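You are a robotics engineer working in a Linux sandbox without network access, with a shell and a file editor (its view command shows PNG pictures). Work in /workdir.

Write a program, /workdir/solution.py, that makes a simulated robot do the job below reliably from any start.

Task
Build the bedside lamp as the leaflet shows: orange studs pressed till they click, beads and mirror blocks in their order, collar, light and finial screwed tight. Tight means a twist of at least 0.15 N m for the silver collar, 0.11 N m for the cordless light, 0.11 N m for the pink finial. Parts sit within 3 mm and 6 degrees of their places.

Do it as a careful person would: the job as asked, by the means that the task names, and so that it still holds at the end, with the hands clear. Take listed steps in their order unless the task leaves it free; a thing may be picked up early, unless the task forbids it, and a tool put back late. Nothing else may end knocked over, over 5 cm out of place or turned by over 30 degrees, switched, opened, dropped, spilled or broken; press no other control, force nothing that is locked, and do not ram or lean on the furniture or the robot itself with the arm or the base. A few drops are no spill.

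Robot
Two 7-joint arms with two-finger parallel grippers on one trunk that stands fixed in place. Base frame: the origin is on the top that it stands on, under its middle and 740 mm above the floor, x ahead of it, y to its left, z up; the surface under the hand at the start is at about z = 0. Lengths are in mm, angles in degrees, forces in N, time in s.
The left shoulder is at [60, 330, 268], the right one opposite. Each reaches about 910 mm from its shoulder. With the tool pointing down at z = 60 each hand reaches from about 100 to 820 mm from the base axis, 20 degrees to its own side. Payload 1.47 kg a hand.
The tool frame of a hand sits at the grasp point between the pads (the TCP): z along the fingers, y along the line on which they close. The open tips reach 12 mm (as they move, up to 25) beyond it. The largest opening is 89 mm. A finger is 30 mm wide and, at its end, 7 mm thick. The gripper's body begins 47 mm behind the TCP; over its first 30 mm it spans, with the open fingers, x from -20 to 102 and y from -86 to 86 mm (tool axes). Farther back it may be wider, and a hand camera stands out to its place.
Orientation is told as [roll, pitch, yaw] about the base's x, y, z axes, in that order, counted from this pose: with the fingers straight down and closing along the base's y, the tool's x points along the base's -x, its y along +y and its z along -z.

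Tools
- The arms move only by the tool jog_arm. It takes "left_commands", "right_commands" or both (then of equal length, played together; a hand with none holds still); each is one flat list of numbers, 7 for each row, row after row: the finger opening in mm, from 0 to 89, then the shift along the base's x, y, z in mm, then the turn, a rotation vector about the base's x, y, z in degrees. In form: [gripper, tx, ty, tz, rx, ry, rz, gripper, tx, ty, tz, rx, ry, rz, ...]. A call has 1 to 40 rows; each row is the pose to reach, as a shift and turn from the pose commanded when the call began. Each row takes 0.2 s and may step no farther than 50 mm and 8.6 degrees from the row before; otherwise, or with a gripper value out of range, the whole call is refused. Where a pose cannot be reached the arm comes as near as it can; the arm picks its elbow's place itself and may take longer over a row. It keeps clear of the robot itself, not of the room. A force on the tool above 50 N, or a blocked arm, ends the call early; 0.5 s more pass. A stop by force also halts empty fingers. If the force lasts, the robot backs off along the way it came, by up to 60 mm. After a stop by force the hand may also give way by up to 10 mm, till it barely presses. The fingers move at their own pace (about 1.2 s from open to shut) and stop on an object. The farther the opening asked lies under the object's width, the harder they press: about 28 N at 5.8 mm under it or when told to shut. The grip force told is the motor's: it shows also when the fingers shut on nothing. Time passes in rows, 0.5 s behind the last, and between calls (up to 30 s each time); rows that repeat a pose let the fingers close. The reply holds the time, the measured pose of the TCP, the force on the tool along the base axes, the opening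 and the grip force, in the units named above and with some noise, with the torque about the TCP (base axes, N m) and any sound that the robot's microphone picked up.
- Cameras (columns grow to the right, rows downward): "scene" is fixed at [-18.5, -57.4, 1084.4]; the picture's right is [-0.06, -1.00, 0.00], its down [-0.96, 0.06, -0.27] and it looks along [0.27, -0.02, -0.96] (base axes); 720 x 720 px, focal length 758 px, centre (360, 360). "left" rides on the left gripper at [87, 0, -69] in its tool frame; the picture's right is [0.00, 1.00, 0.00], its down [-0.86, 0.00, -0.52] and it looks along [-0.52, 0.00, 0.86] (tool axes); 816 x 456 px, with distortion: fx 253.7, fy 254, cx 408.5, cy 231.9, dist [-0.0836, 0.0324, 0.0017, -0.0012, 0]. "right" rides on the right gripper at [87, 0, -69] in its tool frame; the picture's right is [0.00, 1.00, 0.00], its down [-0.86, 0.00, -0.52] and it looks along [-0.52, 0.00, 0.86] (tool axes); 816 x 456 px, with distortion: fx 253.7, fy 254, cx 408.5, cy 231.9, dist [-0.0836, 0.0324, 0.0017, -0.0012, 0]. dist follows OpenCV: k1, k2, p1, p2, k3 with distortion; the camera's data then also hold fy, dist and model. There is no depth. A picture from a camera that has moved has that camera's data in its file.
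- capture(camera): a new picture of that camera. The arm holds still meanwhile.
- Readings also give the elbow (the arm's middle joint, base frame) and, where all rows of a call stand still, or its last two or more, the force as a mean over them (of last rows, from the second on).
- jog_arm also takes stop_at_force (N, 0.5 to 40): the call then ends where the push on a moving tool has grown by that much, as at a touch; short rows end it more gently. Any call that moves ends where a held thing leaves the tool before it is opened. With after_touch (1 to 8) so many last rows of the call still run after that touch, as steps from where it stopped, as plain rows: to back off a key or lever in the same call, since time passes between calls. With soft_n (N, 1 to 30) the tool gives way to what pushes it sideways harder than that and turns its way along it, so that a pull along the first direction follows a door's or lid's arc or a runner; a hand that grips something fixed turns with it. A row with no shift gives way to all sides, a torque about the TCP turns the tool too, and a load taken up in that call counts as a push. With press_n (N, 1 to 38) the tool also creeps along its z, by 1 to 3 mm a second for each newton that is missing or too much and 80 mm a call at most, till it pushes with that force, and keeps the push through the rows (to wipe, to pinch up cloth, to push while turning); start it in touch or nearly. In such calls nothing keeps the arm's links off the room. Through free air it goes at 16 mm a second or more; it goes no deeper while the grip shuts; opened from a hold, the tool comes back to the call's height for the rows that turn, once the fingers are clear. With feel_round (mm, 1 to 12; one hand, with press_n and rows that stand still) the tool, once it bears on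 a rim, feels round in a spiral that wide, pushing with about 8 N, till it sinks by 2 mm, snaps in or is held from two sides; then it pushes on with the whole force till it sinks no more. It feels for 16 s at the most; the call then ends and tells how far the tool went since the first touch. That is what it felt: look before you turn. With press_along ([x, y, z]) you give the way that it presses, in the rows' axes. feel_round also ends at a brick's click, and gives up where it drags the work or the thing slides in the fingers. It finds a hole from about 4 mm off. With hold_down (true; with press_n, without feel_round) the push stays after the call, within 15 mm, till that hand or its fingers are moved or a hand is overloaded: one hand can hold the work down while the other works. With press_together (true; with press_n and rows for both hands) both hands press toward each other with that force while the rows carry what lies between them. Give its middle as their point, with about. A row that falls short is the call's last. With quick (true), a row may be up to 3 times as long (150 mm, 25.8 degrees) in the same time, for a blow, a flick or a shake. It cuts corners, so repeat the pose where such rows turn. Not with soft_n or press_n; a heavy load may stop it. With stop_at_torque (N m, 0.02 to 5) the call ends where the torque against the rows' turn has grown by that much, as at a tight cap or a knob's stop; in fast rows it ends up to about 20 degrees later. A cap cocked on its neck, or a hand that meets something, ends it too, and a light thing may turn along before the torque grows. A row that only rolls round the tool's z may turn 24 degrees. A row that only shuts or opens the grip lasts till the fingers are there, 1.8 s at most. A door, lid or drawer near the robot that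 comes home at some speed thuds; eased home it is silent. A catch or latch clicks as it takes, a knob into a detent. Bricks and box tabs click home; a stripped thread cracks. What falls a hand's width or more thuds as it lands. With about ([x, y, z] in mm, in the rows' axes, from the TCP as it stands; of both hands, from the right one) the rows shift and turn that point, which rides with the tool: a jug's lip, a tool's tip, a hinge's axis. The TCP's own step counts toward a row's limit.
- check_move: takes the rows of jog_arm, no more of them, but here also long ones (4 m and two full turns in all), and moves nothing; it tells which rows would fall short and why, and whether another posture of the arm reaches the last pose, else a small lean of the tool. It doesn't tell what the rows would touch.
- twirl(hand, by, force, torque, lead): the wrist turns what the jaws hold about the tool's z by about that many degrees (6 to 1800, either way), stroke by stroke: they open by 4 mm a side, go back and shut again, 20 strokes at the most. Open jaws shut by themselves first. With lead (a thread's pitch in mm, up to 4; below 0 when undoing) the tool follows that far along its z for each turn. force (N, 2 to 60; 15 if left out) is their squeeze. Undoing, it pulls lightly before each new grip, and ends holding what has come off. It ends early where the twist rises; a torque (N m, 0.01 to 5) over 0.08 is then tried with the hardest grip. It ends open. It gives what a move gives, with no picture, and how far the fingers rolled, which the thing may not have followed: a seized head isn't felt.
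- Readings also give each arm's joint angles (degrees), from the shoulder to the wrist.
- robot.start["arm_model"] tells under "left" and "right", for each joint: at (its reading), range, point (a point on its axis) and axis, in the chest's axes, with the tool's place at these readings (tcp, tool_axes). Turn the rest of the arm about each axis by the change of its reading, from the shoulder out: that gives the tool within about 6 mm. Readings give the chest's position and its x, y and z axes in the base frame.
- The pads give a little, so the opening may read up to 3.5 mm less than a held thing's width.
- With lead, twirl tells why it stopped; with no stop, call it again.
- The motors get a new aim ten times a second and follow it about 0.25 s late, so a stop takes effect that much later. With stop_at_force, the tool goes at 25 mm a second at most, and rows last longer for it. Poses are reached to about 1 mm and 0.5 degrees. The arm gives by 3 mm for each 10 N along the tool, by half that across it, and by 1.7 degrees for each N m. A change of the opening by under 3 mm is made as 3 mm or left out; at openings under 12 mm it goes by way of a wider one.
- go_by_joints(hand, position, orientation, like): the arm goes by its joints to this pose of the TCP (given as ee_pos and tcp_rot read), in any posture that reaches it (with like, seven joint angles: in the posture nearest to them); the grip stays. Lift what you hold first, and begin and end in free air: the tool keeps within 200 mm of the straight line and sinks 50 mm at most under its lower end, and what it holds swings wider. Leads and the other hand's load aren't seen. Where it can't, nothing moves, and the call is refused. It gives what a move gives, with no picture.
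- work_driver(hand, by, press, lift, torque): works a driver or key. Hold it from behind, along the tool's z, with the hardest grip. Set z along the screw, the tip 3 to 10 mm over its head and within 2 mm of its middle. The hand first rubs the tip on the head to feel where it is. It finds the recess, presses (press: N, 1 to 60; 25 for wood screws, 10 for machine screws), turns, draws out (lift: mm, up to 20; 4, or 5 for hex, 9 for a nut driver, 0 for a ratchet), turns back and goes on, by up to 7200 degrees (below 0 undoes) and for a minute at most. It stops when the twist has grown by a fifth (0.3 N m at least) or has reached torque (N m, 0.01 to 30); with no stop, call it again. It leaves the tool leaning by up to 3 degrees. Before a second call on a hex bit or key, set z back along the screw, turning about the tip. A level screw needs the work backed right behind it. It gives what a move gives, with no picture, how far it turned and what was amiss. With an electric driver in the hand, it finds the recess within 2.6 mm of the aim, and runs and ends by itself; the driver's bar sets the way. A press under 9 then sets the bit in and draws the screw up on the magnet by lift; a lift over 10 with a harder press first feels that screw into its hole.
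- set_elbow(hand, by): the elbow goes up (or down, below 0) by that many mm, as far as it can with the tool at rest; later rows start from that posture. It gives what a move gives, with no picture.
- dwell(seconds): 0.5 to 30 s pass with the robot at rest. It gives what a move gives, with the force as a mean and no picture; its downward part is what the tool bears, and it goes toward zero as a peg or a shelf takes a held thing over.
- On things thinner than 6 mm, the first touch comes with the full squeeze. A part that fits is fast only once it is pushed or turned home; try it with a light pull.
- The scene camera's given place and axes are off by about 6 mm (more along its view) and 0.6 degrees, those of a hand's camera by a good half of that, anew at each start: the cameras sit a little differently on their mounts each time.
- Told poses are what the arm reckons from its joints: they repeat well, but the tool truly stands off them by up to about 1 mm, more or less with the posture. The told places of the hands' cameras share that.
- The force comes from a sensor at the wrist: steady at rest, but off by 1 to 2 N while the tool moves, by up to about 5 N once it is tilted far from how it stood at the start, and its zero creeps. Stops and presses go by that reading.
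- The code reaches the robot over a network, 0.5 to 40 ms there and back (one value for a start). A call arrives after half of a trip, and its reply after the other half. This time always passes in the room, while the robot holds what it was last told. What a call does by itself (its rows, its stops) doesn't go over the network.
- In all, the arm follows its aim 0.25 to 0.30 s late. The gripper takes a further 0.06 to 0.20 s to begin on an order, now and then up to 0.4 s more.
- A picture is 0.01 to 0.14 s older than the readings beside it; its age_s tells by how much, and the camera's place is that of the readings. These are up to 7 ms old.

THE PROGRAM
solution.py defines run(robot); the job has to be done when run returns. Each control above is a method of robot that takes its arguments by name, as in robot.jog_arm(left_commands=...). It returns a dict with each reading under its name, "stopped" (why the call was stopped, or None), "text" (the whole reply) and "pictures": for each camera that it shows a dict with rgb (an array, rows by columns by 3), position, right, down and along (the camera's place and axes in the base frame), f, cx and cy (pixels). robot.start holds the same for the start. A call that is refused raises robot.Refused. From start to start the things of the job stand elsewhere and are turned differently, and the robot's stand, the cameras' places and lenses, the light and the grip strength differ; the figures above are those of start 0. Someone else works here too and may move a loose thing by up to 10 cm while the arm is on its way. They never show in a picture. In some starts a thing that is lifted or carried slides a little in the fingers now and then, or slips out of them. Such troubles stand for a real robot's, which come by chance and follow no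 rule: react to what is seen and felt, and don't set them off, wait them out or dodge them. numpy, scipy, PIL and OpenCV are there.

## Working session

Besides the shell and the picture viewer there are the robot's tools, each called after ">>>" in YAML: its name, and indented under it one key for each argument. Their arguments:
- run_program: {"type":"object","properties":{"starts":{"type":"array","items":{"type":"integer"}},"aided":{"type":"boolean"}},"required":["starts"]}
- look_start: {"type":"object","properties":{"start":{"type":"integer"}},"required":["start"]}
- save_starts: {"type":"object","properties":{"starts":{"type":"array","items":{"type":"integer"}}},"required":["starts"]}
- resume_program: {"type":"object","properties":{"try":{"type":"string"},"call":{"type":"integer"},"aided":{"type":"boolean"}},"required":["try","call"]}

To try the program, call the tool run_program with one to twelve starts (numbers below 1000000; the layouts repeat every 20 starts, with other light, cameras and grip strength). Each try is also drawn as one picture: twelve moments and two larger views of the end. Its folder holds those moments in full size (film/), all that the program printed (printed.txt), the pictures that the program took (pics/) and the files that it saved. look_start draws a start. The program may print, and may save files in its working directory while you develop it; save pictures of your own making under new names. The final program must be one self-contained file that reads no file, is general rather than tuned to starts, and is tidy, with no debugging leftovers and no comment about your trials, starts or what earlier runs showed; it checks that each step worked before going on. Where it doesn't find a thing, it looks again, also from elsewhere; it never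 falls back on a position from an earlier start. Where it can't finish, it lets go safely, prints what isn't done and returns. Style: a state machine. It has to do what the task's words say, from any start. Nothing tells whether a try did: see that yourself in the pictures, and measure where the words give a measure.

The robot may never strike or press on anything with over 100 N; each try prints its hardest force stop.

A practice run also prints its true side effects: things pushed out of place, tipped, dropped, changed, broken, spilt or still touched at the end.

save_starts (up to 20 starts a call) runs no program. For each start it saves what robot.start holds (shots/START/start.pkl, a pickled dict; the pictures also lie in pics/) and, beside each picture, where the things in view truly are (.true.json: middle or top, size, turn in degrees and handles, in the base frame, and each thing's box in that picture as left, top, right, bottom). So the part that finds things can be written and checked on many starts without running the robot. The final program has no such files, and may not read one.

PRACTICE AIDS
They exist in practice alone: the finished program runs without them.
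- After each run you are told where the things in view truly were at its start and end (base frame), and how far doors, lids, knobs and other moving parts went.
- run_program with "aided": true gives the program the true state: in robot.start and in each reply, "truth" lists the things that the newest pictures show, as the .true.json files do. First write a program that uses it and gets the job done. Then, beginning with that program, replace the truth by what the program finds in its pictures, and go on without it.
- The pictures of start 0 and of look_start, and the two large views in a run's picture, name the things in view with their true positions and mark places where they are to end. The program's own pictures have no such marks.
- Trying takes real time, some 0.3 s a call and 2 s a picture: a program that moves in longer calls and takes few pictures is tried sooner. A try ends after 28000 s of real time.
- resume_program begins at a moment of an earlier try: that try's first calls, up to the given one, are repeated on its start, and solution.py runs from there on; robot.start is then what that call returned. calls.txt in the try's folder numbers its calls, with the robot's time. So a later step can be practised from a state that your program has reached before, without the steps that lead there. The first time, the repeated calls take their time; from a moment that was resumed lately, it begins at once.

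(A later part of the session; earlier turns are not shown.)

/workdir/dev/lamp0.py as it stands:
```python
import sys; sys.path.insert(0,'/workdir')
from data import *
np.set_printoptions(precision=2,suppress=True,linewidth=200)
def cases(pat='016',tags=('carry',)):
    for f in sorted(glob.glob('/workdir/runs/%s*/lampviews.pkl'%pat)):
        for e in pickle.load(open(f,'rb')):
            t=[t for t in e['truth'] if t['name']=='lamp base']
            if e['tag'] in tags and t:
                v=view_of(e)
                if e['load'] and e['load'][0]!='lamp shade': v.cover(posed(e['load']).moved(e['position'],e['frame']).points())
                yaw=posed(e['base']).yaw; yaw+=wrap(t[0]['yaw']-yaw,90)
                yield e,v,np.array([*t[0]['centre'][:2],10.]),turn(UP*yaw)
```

```bash
cd /workdir; cat src/f_arm.py src/g_plans.py
```

```text
# ----------------------------------------------------------------------------- moving an arm

@dataclass
class Approach:
    """A straight way in to a pose, from a posture above everything on the table."""
    arm: "Arm"
    position: np.ndarray
    frame: np.ndarray
    way_out: np.ndarray
    opening: float
    entry: np.ndarray
    cost: float


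class Arm:
    """One arm with its gripper and camera."""

    def __init__(self, robot, side, room):
        self.robot, self.side, self.room = robot, side, room
        self.sign = 1 if side == "left" else -1
        self.chain = Chain(robot.start["arm_model"][side], np.array(robot.start["chest position"]))
        self.home = self.chain.solve(np.array([[250.0, self.sign * 520, 400]]), hand_frame(180 + self.sign * 20)[None])[0][0]
        self.other = None
        self.load = None
        self.opening = FULL_OPEN
        self.way_out = UP
        self.clicks = 0
        self.read(robot.start)
        self.idle_force = self.force
        self.mount = Mount(robot.start["pictures"][side], self.position, self.frame)

    def read(self, reply):
        self.position = np.array(reply[self.side + "_ee_pos"], float)
        self.frame = Rotation.from_euler("xyz", reply[self.side + "_tcp_rot"], degrees=True).as_matrix() @ TOOL_DOWN
        self.joints = np.array(reply[self.side + "_joint angles"], float)
        self.force = np.array(reply[self.side + "_contact_force"], float)
        self.width = reply[self.side + "_grip_width"]
        self.stopped = reply["stopped"]
        self.clicks += "snap" in str(reply.get("heard"))
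        self.reply = reply  # DEV

    def call(self, control, **arguments):
        try:
            self.read(getattr(self.robot, control)(**arguments))
        except self.robot.Refused as refusal:
            note("    refused", control, refusal, self.joints, arguments.get("like"))  # DEV
            raise Setback(f"{control} was refused") from refusal
        trace(self, control, arguments)  # DEV
        if self.load and self.width < self.load.kind.width - 5:
            name, self.load, self.room.last_seen = self.load.kind.name, None, self.position
            raise Setback(f"the {name} slipped out of the fingers")

    @property
    def held(self):
        """The load in the base frame."""
        return self.load.moved(self.position, self.frame)

    def look(self):
        reply = self.robot.capture(camera=self.side)
        view = View(reply["pictures"][self.side], self.mount, Part(FINGERS, self.position, self.frame), self.width)
        record(self, view, reply)  # DEV
        return view

    # Straight moves

    def rows(self, position, frame, pace):
        shift, spin = position - self.position, turn_between(self.frame, frame)
        count = int(np.ceil(max(np.linalg.norm(shift) / pace, np.linalg.norm(spin) / 8, 1)))
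        shares = np.r_[np.linspace(0, 1, min(count, 39) + 1)[1:], 1][:, None]
        rows = np.c_[np.full(len(shares), self.opening), shares * shift, shares * spin]
        return {self.side + "_commands": rows.ravel().tolist()}

    def jog(self, position, frame=None, pace=40.0, **options):
        self.call("jog_arm", **self.rows(position, self.frame if frame is None else frame, pace), **options)

    def is_at(self, position, frame, within=3.0):
        return (np.linalg.norm(position - self.position) < within
                and np.linalg.norm(turn_between(self.frame, frame)) < within)

    def move(self, position, frame=None, pace=40.0, **options):
        """Goes straight to a pose and makes sure that it got there."""
        frame = self.frame if frame is None else frame
        self.jog(position, frame, pace, **options)
        if not self.stopped and not self.is_at(position, frame, 2.0):
            self.jog(position, frame, pace, **options)
        if not self.is_at(position, frame):
            raise Setback(f"the {self.side} hand did not get through")

    def can_move(self, position, frame):
        return "every row is in reach" in self.robot.check_move(**self.rows(position, frame, 40.0))["text"]

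    def stand(self, rows=1, **options):
        self.call("jog_arm", **{self.side + "_commands": [self.opening, 0, 0, 0, 0, 0, 0] * rows}, **options)

    def set_opening(self, opening):
        self.opening = float(np.clip(opening, 0, FULL_OPEN))
        self.stand()

    def release(self):
        """Opens the fingers and tells where the load was left."""
        part, self.load = self.held, None
        self.set_opening(part.kind.width + SPREAD)
        return part

    def is_held_back(self):
        """Whether the load resists a light pull."""
        start = self.position
        self.jog(start + UP * 5, pace=1.5, stop_at_force=10)
        self.stand(3)
        pull = self.idle_force[2] - self.force[2]
        note('    pull %.1f rose %.1f' % (pull, self.position[2] - start[2]))  # DEV
        if pull > 3:
            self.jog(self.position - UP * 0.3 * pull, pace=1.5)
        return pull > 3

    # Keeping clear

    def solids(self, q):
        """This arm in a posture, as an obstacle for the other one."""
        balls = self.chain.links(q[None])[0]
        position, frame = self.chain.pose(q)
        return ([Solid.rod(a, b, 75) for a, b in ((self.chain.shoulder, balls[3]), (balls[3], balls[8]))]
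                + [Solid.rod(balls[8], position + frame[:, 2] * 25, 110)] + self.chain.column)

    def gaps(self, q, position, frame, opening, solids, other):
        """Room left for the fingers and for the rest of the arm."""
        robot = STAND + other
        own = robot + self.chain.column
        fingers = placed(finger_points(opening), position, frame)
        rest = np.minimum(clearance(solids + own, placed(BODY, position, frame)),
                          clearance(solids + robot, self.chain.links(q), Chain.LINK_RADII))
        return np.minimum(clearance(solids, fingers), clearance(own, fingers) - 5), rest

    def level(self, frame):
        """Height of the TCP at which the hand and its load pass over everything."""
        points = np.vstack([BODY, finger_points(20.0)] + ([self.load.points()] if self.load else []))
        return self.room.top() + 30 - (points @ np.swapaxes(frame, -1, -2))[..., 2].min(-1)

    def approaches(self, position, frame, opening, cost, solids, way_out=UP):
        """Those of the poses that the arm can come to on a straight way, the cheapest first."""
        q, fine = self.chain.solve(position, frame)
        way_out = np.broadcast_to(way_out, position.shape)
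        rise = np.maximum(self.level(frame) - position[:, 2], 0) / way_out[:, 2]
        cost = cost + (np.abs(q[:, 2]) + np.abs(q[:, 4]) / 2 + np.abs(q[:, 6]) / 6) / 60
        left, parked = np.flatnonzero(fine), self.other.solids(self.other.home)
        finger_gap, body_gap, slack = np.full((3, len(q)), 40.0)
        for share in (0, 0.04, 0.1, 0.18, 0.28, 0.4, 0.52, 0.64, 0.76, 0.88, 1):
            if not len(left):
                return []
            at = position[left] + way_out[left] * (rise[left] * share)[:, None]
            q[left], fine = self.chain.follow(q[left], at, frame[left], 3)
            fingers, rest = self.gaps(q[left], at, frame[left], opening, solids, parked)
            finger_gap[left], body_gap[left] = np.minimum(finger_gap[left], fingers), np.minimum(body_gap[left], rest)
            slack[left] = np.minimum(slack[left], self.chain.slack(q[left]))
            left = left[fine & (fingers > 0.5) & (rest > 4) & (slack[left] > 4)]
        cost = cost + 20 / np.maximum(body_gap, 1) + 20 / np.maximum(slack, 1)
        return [Approach(self, position[i], frame[i], way_out[i], opening, q[i], cost[i])
                for i in left[np.argsort(cost[left])]]

    # Long moves

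    def is_clear(self, start, end):
        """Whether the arm and its load pass everything while the joints turn evenly."""
        q = np.linspace(start, end, int(np.abs(end - start).max() / 4) + 2)
        position, frame, _, _ = self.chain.forward(q)
        other = self.other.solids(self.other.joints)
        gaps = [*self.gaps(q, position, frame, self.width, self.room.solids(), other),
                position[:, 2] - self.level(frame) + 28]
        if self.load:
            solids = self.room.furniture() + STAND + self.chain.column + other
            gaps.append(clearance(solids, placed(self.load.points(), position, frame)))
        gap = np.min(gaps, 0)
        return gap.min() > min(12, gap[0] - 1, gap[-1] - 1)

    def raised(self, q, by):
        position, frame = self.chain.pose(q)
        return self.chain.follow(q[None], position + UP * by, frame, 8)[0][0]

    def rise(self, most=np.inf):
        """Backs out the way it came in, to above everything."""
        goal = min(self.level(self.frame), self.position[2] + most)
        if goal - self.position[2] > 3:
            self.jog(self.position + self.way_out * (goal - self.position[2]) / self.way_out[2])
            if goal - self.position[2] > 15:
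                raise Setback(f"the {self.side} hand cannot rise")

    def travel(self, goal):
        """Goes by the joints to a posture, over everything on the table."""
        self.rise()
        middle = self.chain.solve(np.array([[330, self.sign * 230, self.room.top() + 200]]), hand_frame(180)[None])[0][0]
        lifted = [[self.raised(self.joints, by), self.raised(goal, by)] for by in (60, 130)]
        routes = [[], lifted[0][:1], lifted[0][1:], [middle], *lifted, [lifted[1][0], middle, lifted[1][1]]]
        for route in routes:
            stops = [self.joints, *route, goal]
            if all(self.is_clear(a, b) for a, b in zip(stops, stops[1:])):
                for q in stops[1:]:
                    self.go_by_joints(q)
                return
        raise Setback(f"no free way for the {self.side} arm")

    def go_by_joints(self, q):
        """Turns the joints evenly to a posture, in stages where the hand swings wide."""
        path = self.chain.forward(np.linspace(self.joints, q, 9))[0]
        swing = np.linalg.norm(path - np.linspace(path[0], path[-1], 9), axis=1).max()
        if swing > 130 or path[:, 2].min() < path[[0, -1], 2].min() - 35:
            self.go_by_joints((self.joints + q) / 2)
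            return self.go_by_joints(q)
        position, frame = self.chain.pose(q)
        if np.abs(q - self.joints).max() > 2:
            angles = Rotation.from_matrix(frame @ TOOL_DOWN).as_euler("xyz", degrees=True)
            self.call("go_by_joints", hand=self.side, position=position.tolist(), orientation=angles.tolist(),
                      like=q.tolist())
            if not self.is_at(position, frame, 6.0):
                raise Setback(f"the {self.side} arm stopped on its way")
        self.way_out, self.idle_force = UP, self.force

    def park(self):
        if not self.is_at(*self.chain.pose(self.home), 10.0):
            self.travel(self.home)

    def reaches(self, approach):
        """Goes to the start of an approach, and tells whether the robot confirms the way in from there."""
        self.rise()
        load = self.load
        try:
            self.travel(approach.entry)
        except Setback:
            if self.load is not load:
                raise
            note('   travel failed', sys.exc_info()[1])  # DEV
            return False
        self.way_out = approach.way_out
        return self.can_move(approach.position, approach.frame) or bool(note('   way in refused', np.round(approach.position), np.round(approach.entry)))  # DEV
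        return self.can_move(approach.position, approach.frame)


# ----------------------------------------------------------------------------- choosing hand poses

LEANS = np.arange(-40, 86, 5)
LEANED = np.array([hand_frame(0, lean) for lean in LEANS])


def cheapest(arms, position, frame, cost, ways, solids):
    """Approaches to the cheapest poses that can be reached; each way is an opening, a slant and its cost."""
    found, order = [], np.argsort(cost)
    for batch in np.array_split(order, len(order) // 60 + 1):
        if len(batch) and (len(found) < 4 or cost[batch[0]] + 2 < min(approach.cost for approach in found)):
            for arm, (opening, slant, extra) in product(arms, ways):
                way_out = unit(UP * (1 - slant) - frame[batch, :, 2] * slant)
                found += arm.approaches(position[batch], frame[batch], opening, cost[batch] + extra, solids, way_out)
    return found


def viewpoints(arms, point, distance, earlier, solids, subject):
    """Approaches from which a camera sees a point, from another side than the earlier views."""
    yaws, leans = lattice(np.arange(0, 360, 20), [0, -20, -40, 20], [0]).T[:2]
    frame = np.array([hand_frame(yaw, lean) for yaw, lean in zip(yaws, leans)])
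    position = point - frame[:, :, 2] * distance
    lens = position + frame @ LENS
    cost = np.abs(leans + 8) / 12
    for view in earlier:
        cost += 3 * np.maximum(unit(lens - point) @ unit(view.position - point) - 0.65, 0) / 0.35 * 2
    sight = np.linspace(point, lens, 40, axis=1)[:, 3:]
    cost += 10 * (clearance(solids + STAND + arms[0].room.columns, sight) < 8)
    return cheapest(arms, position, frame, cost, [(FULL_OPEN, 1, 0)], solids + (subject.solids() if subject else []))


def rightings(load):
    """For each lean of the hand: what it costs to set its load down so, and the TCP's height over the floor."""
    kind, upward = load.kind, LEANED[:, 2].T
    under_load = -(load.points() @ upward).min(0)
    under_hand = np.maximum(6 - (BODY @ upward).min(0), 1.5 - (finger_points(kind.width) @ upward).min(0))
    fall = np.maximum(under_hand - under_load, 0)
    tilt = np.degrees(np.arccos(np.clip(load.axis @ upward, -1, 1)))
    cost = np.where(tilt < kind.wobble, 6 * (tilt / kind.wobble) ** 2, 15 + np.abs(tilt - 90) / 3)
    return cost + fall / 3 + (LEANS / 60) ** 4, under_load + fall


def can_fit(load):
    """Whether a part sits straight and deep enough in the fingers to go to its place as it is."""
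    kind, grip = load.kind, load.at(load.kind.grip)
    return (angle_between(load.axis, -UP) < 6 and abs(grip[0]) < (3.0 if kind.twist else 7.0)
            and tip_reach(kind.width) - grip[2] > kind.depth / 3)


def grip_yaws(part):
    """Yaws of the hand that suit a part, each with its cost: the fingers should close across its axis."""
    if part.kind.square:
        return [(bearing(side) + turned, 0) for side in part.frame.T[:2] if abs(side[2]) < 0.4 for turned in (90, 270)]
    lying = np.hypot(*part.axis[:2])
    askew = [(turned, abs(np.sin(np.radians(turned))) * lying) for turned in range(0, 360, 15)]
    return [(bearing(part.axis) + turned, 30 * share * (share > 0.1)) for turned, share in askew if share < 0.6]


def grips(arms, part):
    """Approaches that take a part by its sides: fit for its place if that can be, else fit for righting it."""
    kind, room = part.kind, arms[0].room
    shares = (1, 0.7, 0.45, 0.2) + (1.5,) * int(60 < part.tilt < 120)
    poses = []
    for (yaw, askew), lean in product(grip_yaws(part), LEANS[LEANS <= 70]):
        frame = hand_frame(yaw, lean)
        for shift, share in product((0, -5, 5, -9, 9), shares) if lean % 10 == 0 or part.tilt > 8 and not askew else ():
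            position = part.at(kind.grip) - frame @ [shift, 0, tip_reach(kind.width) - kind.depth * share]
            poses.append((position, frame, askew + abs(shift) / 4 + abs(lean) / 20 + 6 * (1 - share)))
    position, frame, cost = (np.array(column) for column in zip(*poses))
    others = room.solids(part)
    free = clearance(others, placed(finger_points(kind.width), position, frame), enough=2.0) > 0.9
    position, frame, cost = position[free], frame[free], cost[free]
    for i, pose in enumerate(zip(position, frame)):
        load = part.seen_from(*pose)
        cost[i] += 0 if can_fit(load) else 8 + rightings(load)[0].min()
    for miss in lattice([-2, 2], [-2, 2], [0]) if len(cost) else ():
        cost += 1.5 * (clearance(others, placed(finger_points(kind.width + SPREAD), position + miss, frame), enough=2.0) < 0)
    ways = [(kind.width + SPREAD, 0, 0), (kind.width + SPREAD / 2, 0, 3), (kind.width + SPREAD, 0.8, 1)]
    return cheapest(arms, position, frame, cost, ways, room.solids())


def landed(part):
    """How a part comes to rest on the mat when it is let go."""
    return resting(part.kind, part.centre, MAT_TOP, 0 if part.tilt < part.kind.wobble else 90,
                   part.yaw if part.tilt < 10 else bearing(part.axis))


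def set_downs(arm):
    """Approaches that put the arm's load on a free spot of the mat, as upright as can be and good to take again."""
    room, load = arm.room, arm.load
    low, high = room.mat.centre - room.mat.half + 35 + load.kind.radius, room.mat.centre + room.mat.half - 50 - load.kind.radius
    spots = lattice(np.arange(high[0], low[0], -30), np.arange(low[1], high[1], 30), [MAT_TOP])
    solids = [solid for part in room.parts() for solid in part.solids()]
    free = clearance(solids, spots[:, None] + UP * 8, enough=200.0) - load.kind.radius
    lamp = room.base.foot if room.base else room.mat.centre
    awkward = 240 / np.maximum(free, 1) + np.abs(spots[:, 1] - arm.sign * 150) / 200
    for middle, room_wanted in ((arm.chain.shoulder, 310), (arm.other.chain.shoulder, 310), (lamp, 170)):
        awkward += np.maximum(room_wanted - np.linalg.norm((spots - middle)[:, :2], axis=1), 0) / 10
    costs, heights = rightings(load)
    poses = []
    for spot, i, yaw in product(np.argsort(awkward)[:25], np.argsort(costs)[:4], range(0, 360, 30)):
        frame = hand_frame(yaw, LEANS[i])
        position = (spots[spot] - frame @ load.centre) * [1, 1, 0] + UP * (MAT_TOP + heights[i])
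        poses.append((position, frame, costs[i] + awkward[spot]))
    position, frame, cost = (np.array(column) for column in zip(*poses))
    found = cheapest([arm], position, frame, cost, [(load.kind.width + SPREAD, 0, 0)], room.solids())
    weighed = []
    for approach in sorted(found, key=lambda approach: approach.cost)[:14]:
        part = landed(load.moved(approach.position, approach.frame))
        again = min([grip.cost for grip in grips([arm, arm.other], part)] + [60])
        approach.cost += again
        weighed.append(approach)
        if len(weighed) > 2 and again < (17 if part.tilt > 45 else 6):
            break
    return weighed


def fittings(arm):
    """Approaches that bring the arm's load to where it meets its pin or post, square with the base."""
    load, place = arm.load, arm.room.place
    period = np.gcd(load.kind.period, 90) if load.kind.period else 5
    yaws = place.yaw - bearing(TOOL_DOWN @ load.frame[:, 0]) + np.arange(0, 360, period)
    frame = np.array([hand_frame(yaw) for yaw in yaws])
    position = place.at(0 if load.kind is STUD else arm.room.step.lead_in) - frame @ load.foot
    return arm.approaches(position, frame, load.kind.width + SPREAD, 0.0, arm.room.solids())
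```

```bash
cd /workdir; cat src/h_builder.py src/z_dev.py
```

```text
# ----------------------------------------------------------------------------- the job

OVERVIEW = ((290, 400, 340, 180, 16), (290, 130, 340, 180, 16), (230, 130, 340, 180, -10), (330, 400, 340, 180, -15),
            (350, 60, 240, 180, 0), (350, 60, 330, 90, 0), (350, 60, 330, 270, 0), (350, 60, 240, 20, 0),
            (350, 0, 400, 180, 0))
MOST_SETBACKS, MOST_STATES = 14, 160     # in one step of the leaflet
STUD_PUSH, FEELING_PUSH = 34, 8


class LampBuilder:
    """The state machine: each state does one thing, checks it and returns the next state."""

    def __init__(self, robot):
        self.room = Room()
        self.arms = left, right = [Arm(robot, side, self.room) for side in ("left", "right")]
        left.other, right.other = right, left
        self.room.columns = left.chain.column + right.chain.column
        self.chance = np.random.default_rng(0)
        self.arm = left
        self.part = None         # the part that is being worked on
        self.begin_step()

    def begin_step(self):
        self.setbacks = self.states = 0
        self.room.unchecked = False
        self.fast = False        # the step's part has clicked, is tight or has been turned square

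    @property
    def step(self):
        return self.room.step

    def run(self):
        state = self.survey
        while state:
            note('STATE', state.__name__, len(self.room.built), 'sb', self.setbacks, 't', round(time.time() - T0), round(self.arm.reply['time']))  # DEV
            self.states += 1
            try:
                state = state()
            except Setback as setback:
                self.report(setback)
                state = self.recover
            except Exception: note('CRASH', traceback.format_exc()); print('CRASH'); self.setbacks += 3; state = self.recover  # DEV
            if state and (self.setbacks > MOST_SETBACKS or self.states > MOST_STATES):
                state = self.give_up()

    def report(self, setback):
        print(f"Step {len(self.room.built) + 1}: {setback}.")
        note('SETBACK', setback)  # DEV
        self.setbacks += 1

    def enter(self, approaches):
        """Takes an arm to the start of the best approach that the robot confirms; setbacks vary the choice."""
        costs = [approach.cost + 0.6 * (approach.arm is not self.arm) + self.chance.uniform(0, min(self.setbacks, 4))
                 for approach in approaches]
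        failures = dict.fromkeys(self.arms, 0)
        for i in np.argsort(costs):
            approach, arm = approaches[i], approaches[i].arm
            if failures[arm] < 5:
                self.arm = arm.other
                arm.other.park()
                self.arm = arm
                if arm.reaches(approach):
                    return approach
                failures[arm] += 1
        raise Setback("no arm can get there")

    # Finding things

    def free_arms(self):
        return [arm for arm in self.arms if not arm.load]

    def look_from(self, approaches):
        approach = self.enter(approaches)
        self.arm.opening = FULL_OPEN
        self.arm.move(approach.position, approach.frame)
        if self.arm.width < FULL_OPEN - 1.5:
            self.arm.set_opening(FULL_OPEN)
        return self.arm.look()

    def look_at(self, point, distance, earlier, subject=None):
        """A picture of a point, from another side than the earlier ones."""
        arms, solids = self.free_arms(), self.room.solids(subject)
        nearest = max(arms, key=lambda arm: arm.sign * point[1] + 60 * (arm is self.arm))
        return self.look_from(viewpoints([nearest], point, distance, earlier, solids, subject)
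                              or viewpoints(arms, point, distance + 70, earlier, solids, subject))

    def overview(self):
        """Pictures of the whole mat and what lies round it."""
        views, aside = [], 25 * heading(100 * self.setbacks) * (self.setbacks > 0)
        turns = np.array([0, -20, 20, -40, 40, -60, 60])
        for arm, (x, y, z, yaw, lean) in product(self.free_arms(), OVERVIEW):
            position = np.array([x, arm.sign * y, max(z, self.room.top() + 60)]) + aside
            frames = np.array([hand_frame(arm.sign * yaw + turned, lean) for turned in turns])
            approaches = arm.approaches(np.tile(position, (len(turns), 1)), frames, FULL_OPEN, np.abs(turns) / 4,
                                        self.room.solids())
            if approaches:
                views.append(self.look_from(approaches))
        return views

    def missing(self):
        kinds = [step.kind for step in LEAFLET[len(self.room.built):]] + [BASE] * (self.room.base is None)
        for part in self.room.loose + [arm.load for arm in self.arms if arm.load]:
            kinds.remove(part.kind)
        return kinds

    def find_missing(self, views, around=None):
        for large in (True, False):
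            self.room.search([kind for kind in self.missing() if (kind.radius > 30) == large], views, around)

    def lose(self, part):
        """Forgets a part that is no longer where it was seen."""
        self.room.loose = [other for other in self.room.loose if other is not part]
        self.room.last_seen = part.centre
        raise Setback(f"the {part.kind.name} is not where it was")

    def survey(self):
        """Finds the mat, the base and every part, and calibrates the cameras on them and on the fingers."""
        room, mounts = self.room, [arm.mount for arm in self.arms]
        room.base, room.loose = None, []
        views = self.overview()
        fingers = [(view.fingers, [view], FIXED) for view in views]
        adjust(fingers, (24, 16, 10, 6, 3), mounts)
        room.measure_mat(views)
        marks = [resting(kind, spot, room.floor(spot)) for kind in (STUD, PINK_BEAD, BLUE_BEAD)
                 for spot in room.spots(kind, views)[:4]]
        adjust(fingers + [(mark, room.best_views(mark.centre, views, most=30), SLIDING) for mark in marks],
               (12, 10, 8, 6, 4, 3), mounts)
        room.measure_mat(views)
        self.find_missing(views)
        adjust(fingers + [(part, room.best_views(part.centre, views, most=30), SLIDING)
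                          for part in room.parts() if part.tilt < 1], (3, 2, 2, 2), mounts)
        note('mounts', *[m.error.round(1) for m in mounts], 'mat', room.mat.centre - room.mat.half, room.mat.centre + room.mat.half, 'missing', [k.name for k in self.missing()])  # DEV
        for part in room.parts(): audit('survey', part, views)  # DEV
        if room.base is None or len(self.missing()) > 4:
            room.base = None
            raise Setback("the kit does not show")
        return self.choose

    def search(self):
        """Looks for what is missing: first round where it was, then everywhere."""
        room = self.room
        around, room.last_seen = room.last_seen, None
        lacking = self.missing().count(self.step.kind)
        known = list(room.loose)  # DEV
        if around is None:
            views = self.overview()
        else:
            views = []
            for _ in range(3):
                views.append(self.look_at(around * [1, 1, 0] + UP * MAT_TOP, 230, views))
            room.forget_moved(views, around)
        self.find_missing(views, around)
        for part in room.loose: part in known or audit('found', part, views)  # DEV
        if around is None and room.base is None:
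            raise Setback("the lamp's base is nowhere to be seen")
        if self.missing().count(self.step.kind) < lacking:
            room.unchecked = False
        elif around is None and self.lacks_part():
            room.unchecked = True
        return self.choose

    def lacks_part(self):
        return all(part.kind is not self.step.kind for part in self.room.loose + [arm.load for arm in self.arms if arm.load])

    def choose(self):
        """Decides what to do next for the leaflet's step."""
        room = self.room
        if len(room.built) == len(LEAFLET):
            return self.finish
        if room.base and room.unchecked:
            return self.check
        if room.last_seen is not None or room.base is None or self.lacks_part():
            return self.search
        for arm in self.arms:
            if arm.load:
                self.arm = arm
                return self.carry if self.is_ready(arm.load) and self.setbacks % 3 < 2 else self.set_down
        parts = [part for part in room.loose if part.kind is self.step.kind]
        if self.step.kind is SHADE:
            parts = [part for part in room.loose if part.kind is FINIAL and apart(part.foot, room.base.foot) < 140] or parts
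        if self.part not in parts or self.setbacks % 4 == 3:
            self.part = min(parts, key=lambda part: (part is self.part, apart(part.centre, self.arm.position)))
        return self.examine

    def examine(self):
        """Looks at the part from close by, from side after side, till it is sure how it lies."""
        part, views = self.part, []
        point = part.at(part.kind.grip) if part.kind is SHADE else part.centre
        for distance in (130, 100, 100, 100):
            views.append(self.look_at(point, distance, views, part))
            if len(views) > 1:
                best, *others = self.room.locate(part.kind, part.centre, views, 12.0)
                audit('examine', best, views, [(round(p.tilt), round(p.evidence)) for p in [best] + others[:4]])  # DEV
                if best.score < LEAST_SCORE:
                    self.lose(part)
                if all(other.evidence < 0.7 * best.evidence for other in others if angle_between(other.axis, best.axis) > 20):
                    break
        part.foot, part.frame, part.score = best.foot, best.frame, best.score
        return self.pick

    # Handling loose parts

    def is_ready(self, load):
        return load.kind is self.step.kind and can_fit(load)

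    def take(self, part, approaches):
        """Closes the fingers on a part, after a last look from right before it."""
        approach, kind = self.enter(approaches), part.kind
        arm = approach.arm
        note('   grip', part.seen_from(approach.position, approach.frame).at(kind.grip).round(1), (part.axis @ approach.frame).round(2), 'opening', approach.opening, 'cost', round(approach.cost, 1))  # DEV
        arm.opening = approach.opening
        arm.move(approach.position + approach.way_out * 45, approach.frame)
        view, before = arm.look(), part.foot
        adjust([(slide(part, [view], 4.0), [view], SLIDING[:2])], (3, 2, 2))
        rate(part, [view])
        audit('hover', part, [view], (part.foot - before).round(1))  # DEV
        if part.score < LEAST_SCORE * 0.8:
            self.lose(part)
        self.room.last_seen = part.centre
        arm.move(approach.position + part.foot - before, approach.frame, stop_at_force=10)
        arm.set_opening(0)
        if abs(arm.width - kind.width) > 4.5:
            arm.set_opening(approach.opening)
            raise Setback(f"the fingers did not close on the {kind.name}")
        arm.load, self.room.last_seen = part.seen_from(arm.position, arm.frame), None
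        arm.load.foot[1] -= arm.load.at(kind.grip)[1]

    def sight_load(self, view):
        """The load as the picture shows it, shifted across the fingers."""
        arm = self.arm
        part = arm.held
        adjust([(part, [view], np.c_[arm.frame.T[:2] * 2, np.zeros((2, 3))])], (6, 4, 3, 2, 2))
        rate(part, [view])
        in_hand(arm, view, part)  # DEV
        return part.seen_from(arm.position, arm.frame)

    def pick(self):
        """Takes the part up; if it is hemmed in, its nearest neighbour comes first."""
        part = self.part
        approaches = grips(self.arms, part)
        if not approaches:
            near = [other for other in self.room.loose if other is not part and apart(other.centre, part.centre) < 150]
            if not near:
                self.lose(part)
            self.part = min(near, key=lambda other: apart(other.centre, part.centre) - other.kind.radius)
            return self.examine
        self.take(part, approaches)
        self.room.loose.remove(part)
        self.fast, arm = False, self.arm
        if self.is_ready(arm.load):
            arm.load = self.sight_load(arm.look())
        arm.rise()
        return self.carry if self.is_ready(arm.load) else self.set_down

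    def set_down(self):
        """Puts the load on a free spot of the mat, to be looked at and taken anew."""
        arm = self.arm
        approach = self.enter(set_downs(arm))
        arm.move(approach.position + UP * 25, approach.frame)
        self.sight_load(arm.look())  # DEV
        arm.jog(approach.position - UP * 1.5, approach.frame, pace=3.0, stop_at_force=4)
        if not arm.is_at(approach.position, approach.frame, 18.0):
            raise Setback("the way down to the mat is blocked")
        self.part = landed(arm.release())
        note('   set down', self.part.centre.round(), 'tilt', round(self.part.tilt))  # DEV
        self.room.loose.append(self.part)
        arm.rise()
        return self.choose

    # Fitting a part to the lamp

    def sight_lamp(self, view):
        """Brings the lamp's place up to date, by its base or, under the shade, by its top part."""
        room = self.room
        mark = room.on_base(room.built[-1] if self.step.kind in (SHADE, FINIAL) else Part(BASE, np.zeros(3), np.eye(3)))
        before = mark.foot
        adjust([(slide(mark, [view], 6.0), [view], SLIDING)], (3, 2, 2))
        rate(mark, [view])
        audit('lamp', mark, [view], (mark.foot - before).round(1))  # DEV
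        if mark.score < 0.6 * LEAST_SCORE:
            return False
        room.base.foot = room.base.foot + mark.foot - before
        if mark.kind is BASE:
            room.base.frame = mark.frame
        return True

    def over_place(self, height):
        """Where the TCP is when the load's foot stands this high over its place."""
        return self.room.place.at(height) - self.arm.frame @ self.arm.load.foot

    def height_left(self):
        return (self.arm.position - self.over_place(0))[2]

    def carry(self):
        """Brings the load right over its pin or post, watching both."""
        arm, step = self.arm, self.step
        approach = self.enter(fittings(arm))
        last = step.lead_in + 8
        for height in (last + 22, last) if self.height_left() > last + 40 else (last,):
            view = arm.look()
            seen = self.sight_load(view)
            if np.linalg.norm(seen.foot - arm.load.foot) > 2.5 or seen.score < 0.55 * arm.load.score:
                self.report(f"the {step.kind.name} has slid in the fingers")
                return self.set_down
            if step.kind is not SHADE:
                view.cover(arm.held.points())
            if not self.sight_lamp(view):
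                arm.rise()
                self.room.base = None
                raise Setback("the lamp is not where it was")
            arm.move(self.over_place(height), approach.frame, stop_at_force=8)
        return self.press_stud if step.kind is STUD else self.start_thread if step.kind.twist else self.slide_on

    def press_stud(self):
        """Feels the stud onto its pin and presses till it clicks."""
        arm = self.arm
        arm.clicks = 0
        arm.jog(self.over_place(1), pace=1.2, stop_at_force=5)
        note('    left %.1f' % self.height_left())  # DEV
        if not arm.clicks and self.height_left() > 4.5:
            arm.stand(5, press_n=STUD_PUSH, feel_round=3)
            note('    left %.1f' % self.height_left())  # DEV
        if not arm.clicks and self.height_left() > 4.5:
            raise Setback("the stud did not find its pin")
        for push in (14, 20, 26): arm.clicks or arm.stand(6, press_n=push)  # DEV
        if not arm.clicks:
            arm.stand(10, press_n=STUD_PUSH if self.setbacks < 2 else 38)
            note('    left %.1f' % self.height_left())  # DEV
        self.fast = arm.clicks > 0 or arm.is_held_back()
        return self.let_go

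    def slide_on(self):
        """Feels the load onto the post, and lowers it as far as the hand can follow."""
        arm, step = self.arm, self.step
        for _ in range(3):
            arm.stand(5, press_n=FEELING_PUSH, feel_round=4)
            note('    left %.1f' % self.height_left())  # DEV
            if self.height_left() < 4 or arm.position[2] < MAT_TOP + POST_TOP - POST_IN_HAND + 8:
                break
            if self.height_left() > step.lead_in - 8:
                raise Setback(f"the {step.kind.name} did not slide on")
        return self.let_go

    def start_thread(self):
        """Sets the load on its thread; a light pull tells whether that has caught."""
        arm, step = self.arm, self.step
        for feel in (False, True):
            if feel:
                arm.stand(5, press_n=FEELING_PUSH, feel_round=3)
            else:
                arm.jog(self.over_place(0), pace=1.2, stop_at_force=5)
            left = self.height_left()
            note('    left %.1f' % left)  # DEV
            if arm.is_held_back():
                return self.screw
            if left < step.lead_in - 3:
                arm.jog(self.over_place(0), pace=1.2, stop_at_force=5)
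                return self.screw
        raise Setback(f"the {step.kind.name} did not find its thread")

    def screw(self):
        """Turns the part till the twist has risen to what holds it tight."""
        arm, kind = self.arm, self.step.kind
        lowest, axis = self.over_place(0)[2], self.room.place.foot
        self.room.unchecked = True
        if apart(arm.position, axis) > 1.5:
            arm.release()
            arm.move(np.r_[axis[:2], arm.position[2]], stop_at_force=8)
        arm.load, arm.opening = None, kind.width + SPREAD
        for _ in range(6):
            arm.call("twirl", hand=arm.side, by=720, force=25, torque=kind.twist, lead=kind.pitch * (arm.position[2] > lowest))
            note('    rolled', arm.reply.get('fingers rolled'), arm.reply.get('strokes'))  # DEV
            self.fast = "torque asked" in (arm.stopped or "")
            if self.fast:
                break
        arm.set_opening(kind.width + SPREAD)
        return self.check

    def let_go(self):
        self.room.unchecked = True
        self.arm.release()
        return self.check

    def askew(self, part):
        """By how much a fitted part is turned out of square with the base."""
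        return wrap(part.yaw - self.room.base.yaw, np.gcd(part.kind.period, 90)) if part.kind.period else 0.0

    def check(self):
        """Looks, from up to three sides, whether the step's part sits in its place."""
        room, step, arm = self.room, self.step, self.arm
        place, views = room.place, []
        if apart(arm.position, place.foot) < 30:
            arm.rise(50 if step.kind is STUD else np.inf)
            views.append(arm.look())
            self.sight_lamp(views[0])
        for count in (1 + bool(step.kind.period or step.kind.twist), 3):
            while len(views) < count:
                views.append(self.look_at(place.at(step.kind.height * 0.8), 90, views, place))
            self.part = part = room.locate_fitted(views)
            high = part.foot[2] - place.foot[2]
            audit('check', part, views, 'high %.1f askew %.1f' % (high, self.askew(part)))  # DEV
            if part.score > LEAST_SCORE and abs(high) < (3 if self.fast or not step.kind.twist else 8):
                break
        if part.score < LEAST_SCORE or abs(high) > 8:
            self.report(f"the {step.kind.name} does not show in its place")
            room.last_seen = place.foot if self.setbacks % 2 else None
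            return self.search
        if not self.fast and (step.kind is STUD or step.kind.twist) or abs(self.askew(part)) > (4.5 if self.fast else 2.5):
            return self.take_hold
        room.built.append(Part(step.kind, step.place, room.base.frame.T @ part.frame))
        self.begin_step()
        return self.choose

    def take_hold(self):
        """Grips the part where it sits on the lamp, to press, screw or turn it home."""
        part, kind = self.part, self.part.kind
        self.setbacks += 1
        self.take(part, [approach for approach in grips(self.arms, part)
                         if kind.square or can_fit(part.seen_from(approach.position, approach.frame))])
        return self.press_stud if kind is STUD else self.screw if kind.twist else self.turn_square

    def turn_square(self):
        arm, part = self.arm, self.part
        spin = turn(-UP * self.askew(part))
        arm.move(part.foot + spin @ (arm.position - part.foot), spin @ arm.frame, stop_at_force=15)
        self.fast = True
        return self.let_go

    # Setbacks and the end

    def sits_on_lamp(self):
        """Whether the load is on its pin, post or thread, where the hand must not pull at it."""
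        arm, step = self.arm, self.step
        return (self.room.base and arm.load.kind is step.kind and apart(arm.position, self.over_place(0)) < 6
                and self.height_left() < step.lead_in + 4 and (self.height_left() < step.lead_in - 6 or arm.is_held_back()))

    def recover(self):
        """Gets the hand free and up, and starts over on the step."""
        arm = self.arm
        if arm.load and self.sits_on_lamp():
            return self.let_go
        arm.stand()
        arm.rise()
        return self.choose if self.room.base or self.room.built or arm.load else self.survey

    def finish(self):
        for self.arm in self.arms:
            self.arm.park()
        print("The lamp is built.")

    def give_up(self):
        """Lets go of what is held, takes the hands away and tells what is left to do."""
        for self.arm in self.arms:
            with suppress(Setback):
                if self.arm.load and self.sits_on_lamp():
                    self.let_go()
                elif self.arm.load:
                    self.set_down()
            with suppress(Setback):
                self.arm.park()
        left = [step.kind.name for step in LEAFLET[len(self.room.built):]]
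        print("Not done:", ", ".join(left or ["taking the hands clear"]) + ".")


def run(robot):
    LampBuilder(robot).run()
    dump()  # DEV
import sys, pickle, time, traceback  # DEV
np.set_printoptions(precision=1, suppress=True, linewidth=200)  # DEV
TRACE, LOG, T0 = [], [], time.time()  # DEV
def note(*words):  # DEV
    if not TRACE: TRACE.append(open('trace.txt', 'w', buffering=1))  # DEV
    print(*words, file=TRACE[0])  # DEV
def trace(arm, control, arguments):  # DEV
    extra = {k: v for k, v in arguments.items() if not k.endswith('commands') and k not in ('hand', 'position', 'orientation', 'like')}  # DEV
    rpy = Rotation.from_matrix(arm.frame @ TOOL_DOWN).as_euler('xyz', degrees=True)  # DEV
    note('      .', arm.side[0], control[:5], extra or '', np.round(arm.position, 1), np.round(rpy).astype(int), 'F', np.round(arm.force).astype(int), 'w', arm.width, np.round(arm.joints).astype(int) if control[0] == 'g' else '', (arm.stopped or '')[:130].replace('stopped in row', 'row'), arm.reply.get('heard') or '', [l.split(':')[1] for l in arm.reply['text'].splitlines() if 'first touch:' in l] or '')  # DEV
def record(arm, view, reply):  # DEV
    view.truth, view.number = reply.get('truth') or [], len(LOG)  # DEV
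    pic = dict(reply['pictures'][arm.side]); pic['rgb'] = cv2.imencode('.png', pic['rgb'], [cv2.IMWRITE_PNG_COMPRESSION, 3])[1]  # DEV
    pose = lambda p: (p.kind.name, p.foot.copy(), p.frame.copy()) if p else None  # DEV
    entry = dict(tag=sys._getframe(2).f_code.co_name, side=arm.side, pic=pic, position=arm.position, frame=arm.frame, width=arm.width, truth=view.truth, load=pose(arm.load), mount=(arm.mount.place, arm.mount.axes, arm.mount.error.copy()), base=pose(arm.room.base), built=len(arm.room.built), loose=[pose(p) for p in arm.room.loose])  # DEV
    LOG.append(0); pickle.dump(entry, open('views.pks', 'ab'))  # DEV
def truth_of(part, views):  # DEV
    things = [t for v in views for t in v.truth if t['name'].split()[-1] == part.kind.name.split()[-1] and t['name'][:3] == part.kind.name[:3]]  # DEV
    return min(things[::-1], key=lambda t: round(np.linalg.norm(t['centre'] - part.at(part.kind.height / 2)))) if things else None  # DEV
def audit(tag, part, views, *more):  # DEV
    t = truth_of(part, views)  # DEV
    against = ('err', part.at(part.kind.height / 2) - t['centre'], 'true tilt', t['tilt'], 'yaw', t['yaw'], t['foot_top_z']) if t else ()  # DEV
    note('   ', tag, '#%d' % views[-1].number, part.kind.name, part.foot, 'tilt %d yaw %d score %.2f' % (part.tilt, part.yaw, part.score), *more, *against)  # DEV
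def in_hand(arm, view, part):  # DEV
    held = arm.held; t = truth_of(held, [view])  # DEV
    off = (t['centre'] - held.at(held.kind.height / 2)) @ arm.frame if t else None  # DEV
    note('    in hand #%d' % view.number, part.kind.name, 'score %.2f -> %.2f' % (held.score, part.score), 'seen', ((part.foot - held.foot) @ arm.frame)[:2], 'true', off, 'tilt', t and (t['tilt'], round(held.tilt)))  # DEV
def dump():  # DEV
    print('real time', round(time.time() - T0), 'pictures', len(LOG))  # DEV
```

View /workdir/start0/pics/000_scene.png

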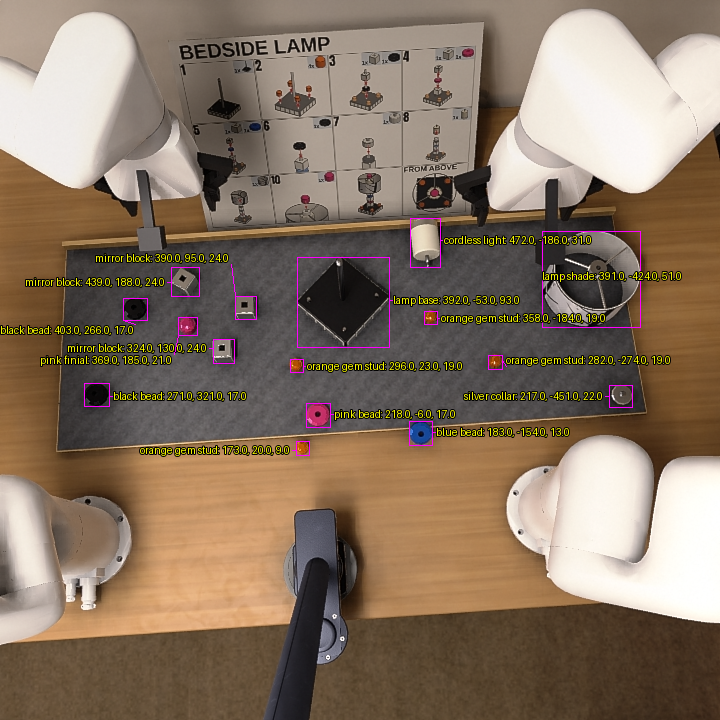

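```bash
cd /workdir; cat data.py; cat dev/plan0.py; cat dev/chk0.py; cat dev/sur0.py; cat tr.sh; ls runs | tr '\n' ' '
```

```text
import pickle,cv2,numpy as np,glob
import lamp; from lamp import *
KINDS={'lamp base':BASE,'orange gem stud':STUD,'black bead':BLACK_BEAD,'pink bead':PINK_BEAD,'blue bead':BLUE_BEAD,'mirror block':BLOCK,'silver collar':COLLAR,'cordless light':LIGHT,'lamp shade':SHADE,'pink finial':FINIAL}
RUNS={int(f.split('start')[1].split('/')[0]):f for f in sorted(glob.glob('/workdir/runs/01[34]*/views.pkl'))}
def load(s,tags=('survey','calib','close'),cal=False):
    mounts={'left':Mount(),'right':Mount()}; out=[]
    if cal:
        for k,e in pickle.load(open('/workdir/dev/mounts.pkl','rb'))[s].items(): mounts[k].error=e.copy()
    for v in pickle.load(open(RUNS.get(s,s),'rb')):
        if not v['tag'].startswith(tags): continue
        pic=dict(v['pic']); pic['rgb']=cv2.imdecode(pic['rgb'],1)
        w=View(pic,mounts[v['side']],Part(FINGERS,v['position'],v['frame']),v['width'])
        w.tag=v['tag']; w.truth=v['truth']; w.side=v['side']; w.raw=pic['rgb']; w.hand=(v['position'],v['frame']); out.append(w)
    return out,mounts
def truths(views):
    T=[]
    for v in views:
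        for t in v.truth:
            if t['name'] in KINDS and not any(u['name']==t['name'] and (np.linalg.norm(np.subtract(u['centre'],t['centre']))<15 or t['name']=='cordless light') for u in T): T.append(t)
    return T
def part_of(t):
    k=KINDS[t['name']]; c=np.array(t['centre'],float); return Part(k,np.array([c[0],c[1],t['foot_top_z'][0]]),upright_frame(UP,t['yaw']))
def draw(view,parts,centre,radius,S=250):
    u=view.project(np.array(centre,float)); r=radius*254/np.linalg.norm(view.position-centre); k=S/(2*r)
    im=cv2.warpAffine(view.raw[...,::-1],np.array([[k,0,S/2-k*u[0]],[0,k,S/2-k*u[1]]]),(S,S),flags=cv2.INTER_CUBIC)
    for p in parts:
        for px in view.outline(p)[1]: cv2.circle(im,tuple(np.round(((px-u)*k+S/2)*8).astype(int)),8,(0,255,0),-1,cv2.LINE_AA,3)
    return im
def sheet(ims,n,f='/workdir/pics/m.png'):
    ims=list(ims)
    while len(ims)%n: ims.append(ims[0]*0)
    cv2.imwrite(f,np.vstack([np.hstack(ims[i:i+n]) for i in range(0,len(ims),n)]))
def agreement(p,vs): return rate(p,vs).score
BYNAME={k.name:k for k in KINDS.values()}
def entries(run):
    f=open('/workdir/runs/%s/views.pks'%run,'rb'); out=[]
    while True:
        try: out.append(pickle.load(f))
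        except EOFError: return out
def mount_of(e): return Mount(e['pic'],e['position'],e['frame'])
def view_of(e,mount=None):
    if mount is None: mount=mount_of(e); mount.place,mount.axes,mount.error=[a.copy() for a in e['mount']]
    pic=dict(e['pic']); pic['rgb']=cv2.imdecode(pic['rgb'],1)
    w=View(pic,mount,Part(FINGERS,e['position'],e['frame']),e['width'])
    w.raw=pic['rgb']; w.truth=e['truth']; w.e=e; return w
def posed(t): return Part(BYNAME[t[0]],t[1].copy(),t[2].copy())
import sys; sys.path.insert(0,'/workdir')
from data import *
import json,time
import os; FLIP=int(os.environ.get('FLIP',0))
class Fake:
    def __init__(s,st): s.start=st
def setup(s):
    st=pickle.load(open(f'/workdir/shots/{s}/start.pkl','rb')); b=LampBuilder(Fake(st)); room=b.room
    things=json.load(open(f'/workdir/shots/{s}/pics/000_scene.true.json'))['things']
    for t in things:
        if t['name'] not in KINDS: continue
        k=KINDS[t['name']]; c=np.array(t['centre'],float)
        if k is BASE: room.base=Part(k,np.array([c[0],c[1],10.]),upright_frame(UP,t['yaw'])); continue
        ang=t['yaw']+FLIP if not 5<t['tilt']<60 else 180
        p=resting(k,c,t['foot_top_z'][0],t['tilt'] if t['tilt']>3 else 0,ang); room.loose.append(p)
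    lo,hi=pickle.load(open('/workdir/dev/mats.pkl','rb'))[s]
    if lo[0]==120: lo,hi={5:((191,-388),(511,478)),6:((142,-500),(462,366)),13:((142,-388),(462,478))}.get(s,((191,-520),(511,440)))
    room.mat=Solid.box((*lo,-10),(*hi,10))
    return b
if __name__=='__main__':
  for s in map(int,sys.argv[1:]):
    b=setup(s); room=b.room; out=[]; t0=time.time()
    for step in LEAFLET:
        part=[p for p in room.loose if p.kind is step.kind][0]; line=''
        for n in range(4):
            v=viewpoints([b.arms[int(part.foot[1]<0)]],part.centre if part.kind is not SHADE else part.at(79),100,[],room.solids(part),part)
            if not v: line+=' NOVIEW'
            g=sorted(grips(b.arms,part),key=lambda a:a.cost)
            if not g: line+=' NOGRIP %s T%d'%(part.foot.round(),part.tilt); room.loose.remove(part); arm=None; break
            a=g[0]; arm=a.arm; arm.load=part.seen_from(a.position,a.frame); room.loose.remove(part)
            lean=np.degrees(np.arcsin(a.frame[2,0]))
            if a.cost>7 and (a.cost>15 or part.tilt>5): line+=' [%s T%d %s lean%d x%.0f op%d c%.0f n%d]'%(part.foot[:2].round().astype(int),part.tilt,arm.side[0],lean,arm.load.at(part.kind.grip)[0],a.opening-part.kind.width,a.cost,len(g))
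            if can_fit(arm.load): break
            d=sorted(set_downs(arm),key=lambda a:a.cost)
            if not d: line+=' NODOWN'; arm.load=arm=None; break
            q=arm.load.moved(d[0].position,d[0].frame); arm.load=None
            if line: line+=' down(lean%d tilt%d fall%.0f c%.0f)'%(np.degrees(np.arcsin(d[0].frame[2,0])),q.tilt,q.bottom-10,d[0].cost)
            part=landed(q); room.loose.append(part)
        if arm and arm.load:
            f=fittings(arm); arm.load=None
            if not f or f[0].cost>5: line+=' FIT n%d c%.0f'%(len(f),f[0].cost if f else 0)
        room.built.append(Part(step.kind,step.place,np.eye(3))) if step.kind is not SHADE or apart(room.loose[0].foot,room.base.foot)>140 else None
        if line: out.append('   '+step.kind.name.split()[-1]+line)
    print(s,room.base.foot,round(time.time()-t0)); print('\n'.join(out),flush=True)
import sys; sys.path.insert(0,'/workdir/dev')
from lamp0 import *
NAME={v:k for k,v in KINDS.items()}
def groups(pat='016'):
    for f in sorted(glob.glob('/workdir/runs/%s*/lampviews.pkl'%pat)):
        E=pickle.load(open(f,'rb'))
        for i,e in enumerate(E):
            if e['tag']=='check':
                g=[e]
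                for x in E[i+1:i+3]:
                    if x['tag']=='look_from' and x['n']==g[-1]['n']+1 and x['built']==e['built']: g.append(x)
                    else: break
                yield g
def model(n,covered=0):
    E=[turned_edges(((50,20),(0,20)),4,weight=.6)]+[turned_edges(((4,140),(4,166),(0,166)),12,sharp=100)]*(n<11)
    E+=[dot_edges(pin+UP*30.5,2.4,4) for pin in PINS[n+covered:]]+[moved_edges(s.kind.edges,s.place) for s in LEAFLET[:min(n,4)]]
    return Kind('lamp','dark',BASE.blocks,np.vstack(E))
if __name__=='__main__':
  for g in groups():
    e=g[0]; n=e['built']; step=LEAFLET[n]
    if step.kind is STUD or n>12: continue
    V=[view_of(x) for x in g]; t=[t for t in V[0].truth if t['name']=='lamp base'][0]
    yaw=posed(e['base']).yaw; yaw+=wrap(t['yaw']-yaw,90)
    p=Part(model(n),np.array([*t['centre'][:2],10.]),turn(UP*yaw)); adjust([(slide(p,V[:1],6.0),V[:1],SLIDING)],(3,2,2))
    room=Room(); room.base=Part(BASE,p.foot,p.frame); room.built=[s.part for s in LEAFLET[:n]]
    T=[u for v in V for u in v.truth if u['name']==NAME[step.kind] and np.linalg.norm(u['centre']-room.place.at(step.kind.height/2))<8]
    out=[]
    for W in [V[:1]]+[V[:k] for k in range(2,len(V)+1)]:
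        q=room.locate_fitted(W); out.append('%.2f h%.1f'%(q.score,q.foot[2]-room.place.foot[2])+(' yawerr %.1f'%wrap(q.yaw-T[0]['yaw'],90) if T and step.kind.square else ''))
    print(e['run'][-2:],e['n'],n,step.kind.name[-6:],('askew %d'%wrap(T[0]['yaw']-t['yaw'],90) if step.kind.square else '') if T else 'ABSENT',' | '.join(out))
import sys; sys.path.insert(0,'/workdir'); sys.path.insert(0,'/workdir/dev')
from plan0 import *
import lamp
def first_views(run,n=18):
    f=open('/workdir/runs/%s/views.pks'%run,'rb'); E=[]
    while True:
        e=pickle.load(f)
        if e['tag']!='look_from' or e['base'] or np.abs(e['mount'][2]).max()>0: return E
        E.append(e)
def survey(run):
    s=int(run.split('start')[1]); b=LampBuilder(Fake(pickle.load(open(f'/workdir/shots/{s%20}/start.pkl','rb')))); E=first_views(run)
    for a in b.arms:
        e=[e for e in E if e['side']==a.side][0]; a.mount=mount_of(e); a.mount.place,a.mount.axes=e['mount'][:2]
    V=[view_of(e,b.arms[e['side']=='right'].mount) for e in E]
    for i,v in enumerate(V): v.number=i
    b.overview=lambda: V
    lamp.note=lambda *w:None; lamp.audit=lambda *w:None
    try: b.survey()
    except Setback as e: print('setback',e)
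    return b,V
if __name__=='__main__':
  for run in sys.argv[1:]:
    t0=time.time(); lamp.DEBUG[:]=[0]; b,V=survey(run); T=truths(V); out=[]
    for t in T:
        k=KINDS[t['name']]; P=[p for p in b.room.parts() if p.kind is k and apart(p.at(k.height/2),t['centre'])<6]
        if not P: out.append('MISS %s %s rejected %s'%(k.name,t['centre'],[(p.foot.round(),round(p.score,2)) for p in lamp.DEBUG[1:] if p.kind is k][:4]))
        elif P[0].score<0.42 or abs(P[0].tilt-t['tilt'])>15: out.append('%s %.2f tilt %d/%d'%(k.name,P[0].score,P[0].tilt,t['tilt']))
    print(run,len(V),'%.0fs'%(time.time()-t0),'base %.2f'%(b.room.base.score if b.room.base else 0),'; '.join(out),flush=True)
#!/bin/bash
# tr.sh run from_regex to_regex
grep -v "^      \.\|^    survey\|^    search\|STATE choose\|STATE recover" runs/$1/trace.txt | sed -E 's/^ +[^ ]*.*(joints allow[^|]*\|)//; s/\| chest position.*//; s/ true tilt/ T/; s/setbacks/sb/; s/mirror |orange |silver |cordless |lamp base //' | cut -c1-${2:-170}
002_start18 003_start0 004_start0 005_start0 006_start0 007_start0 008_start0 009_start0 010_start0 011_start0 012_start9 013_start0 014_start10 014_start12 014_start16 014_start17 014_start18 014_start2 014_start3 014_start5 014_start9 015_start0 015_start11 015_start7 016_start20 016_start21 016_start22 016_start23 016_start27 016_start30 016_start31 016_start32 016_start33 016_start34 016_start37 016_start38 017_start0 017_start1 017_start4 017_start6 
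```

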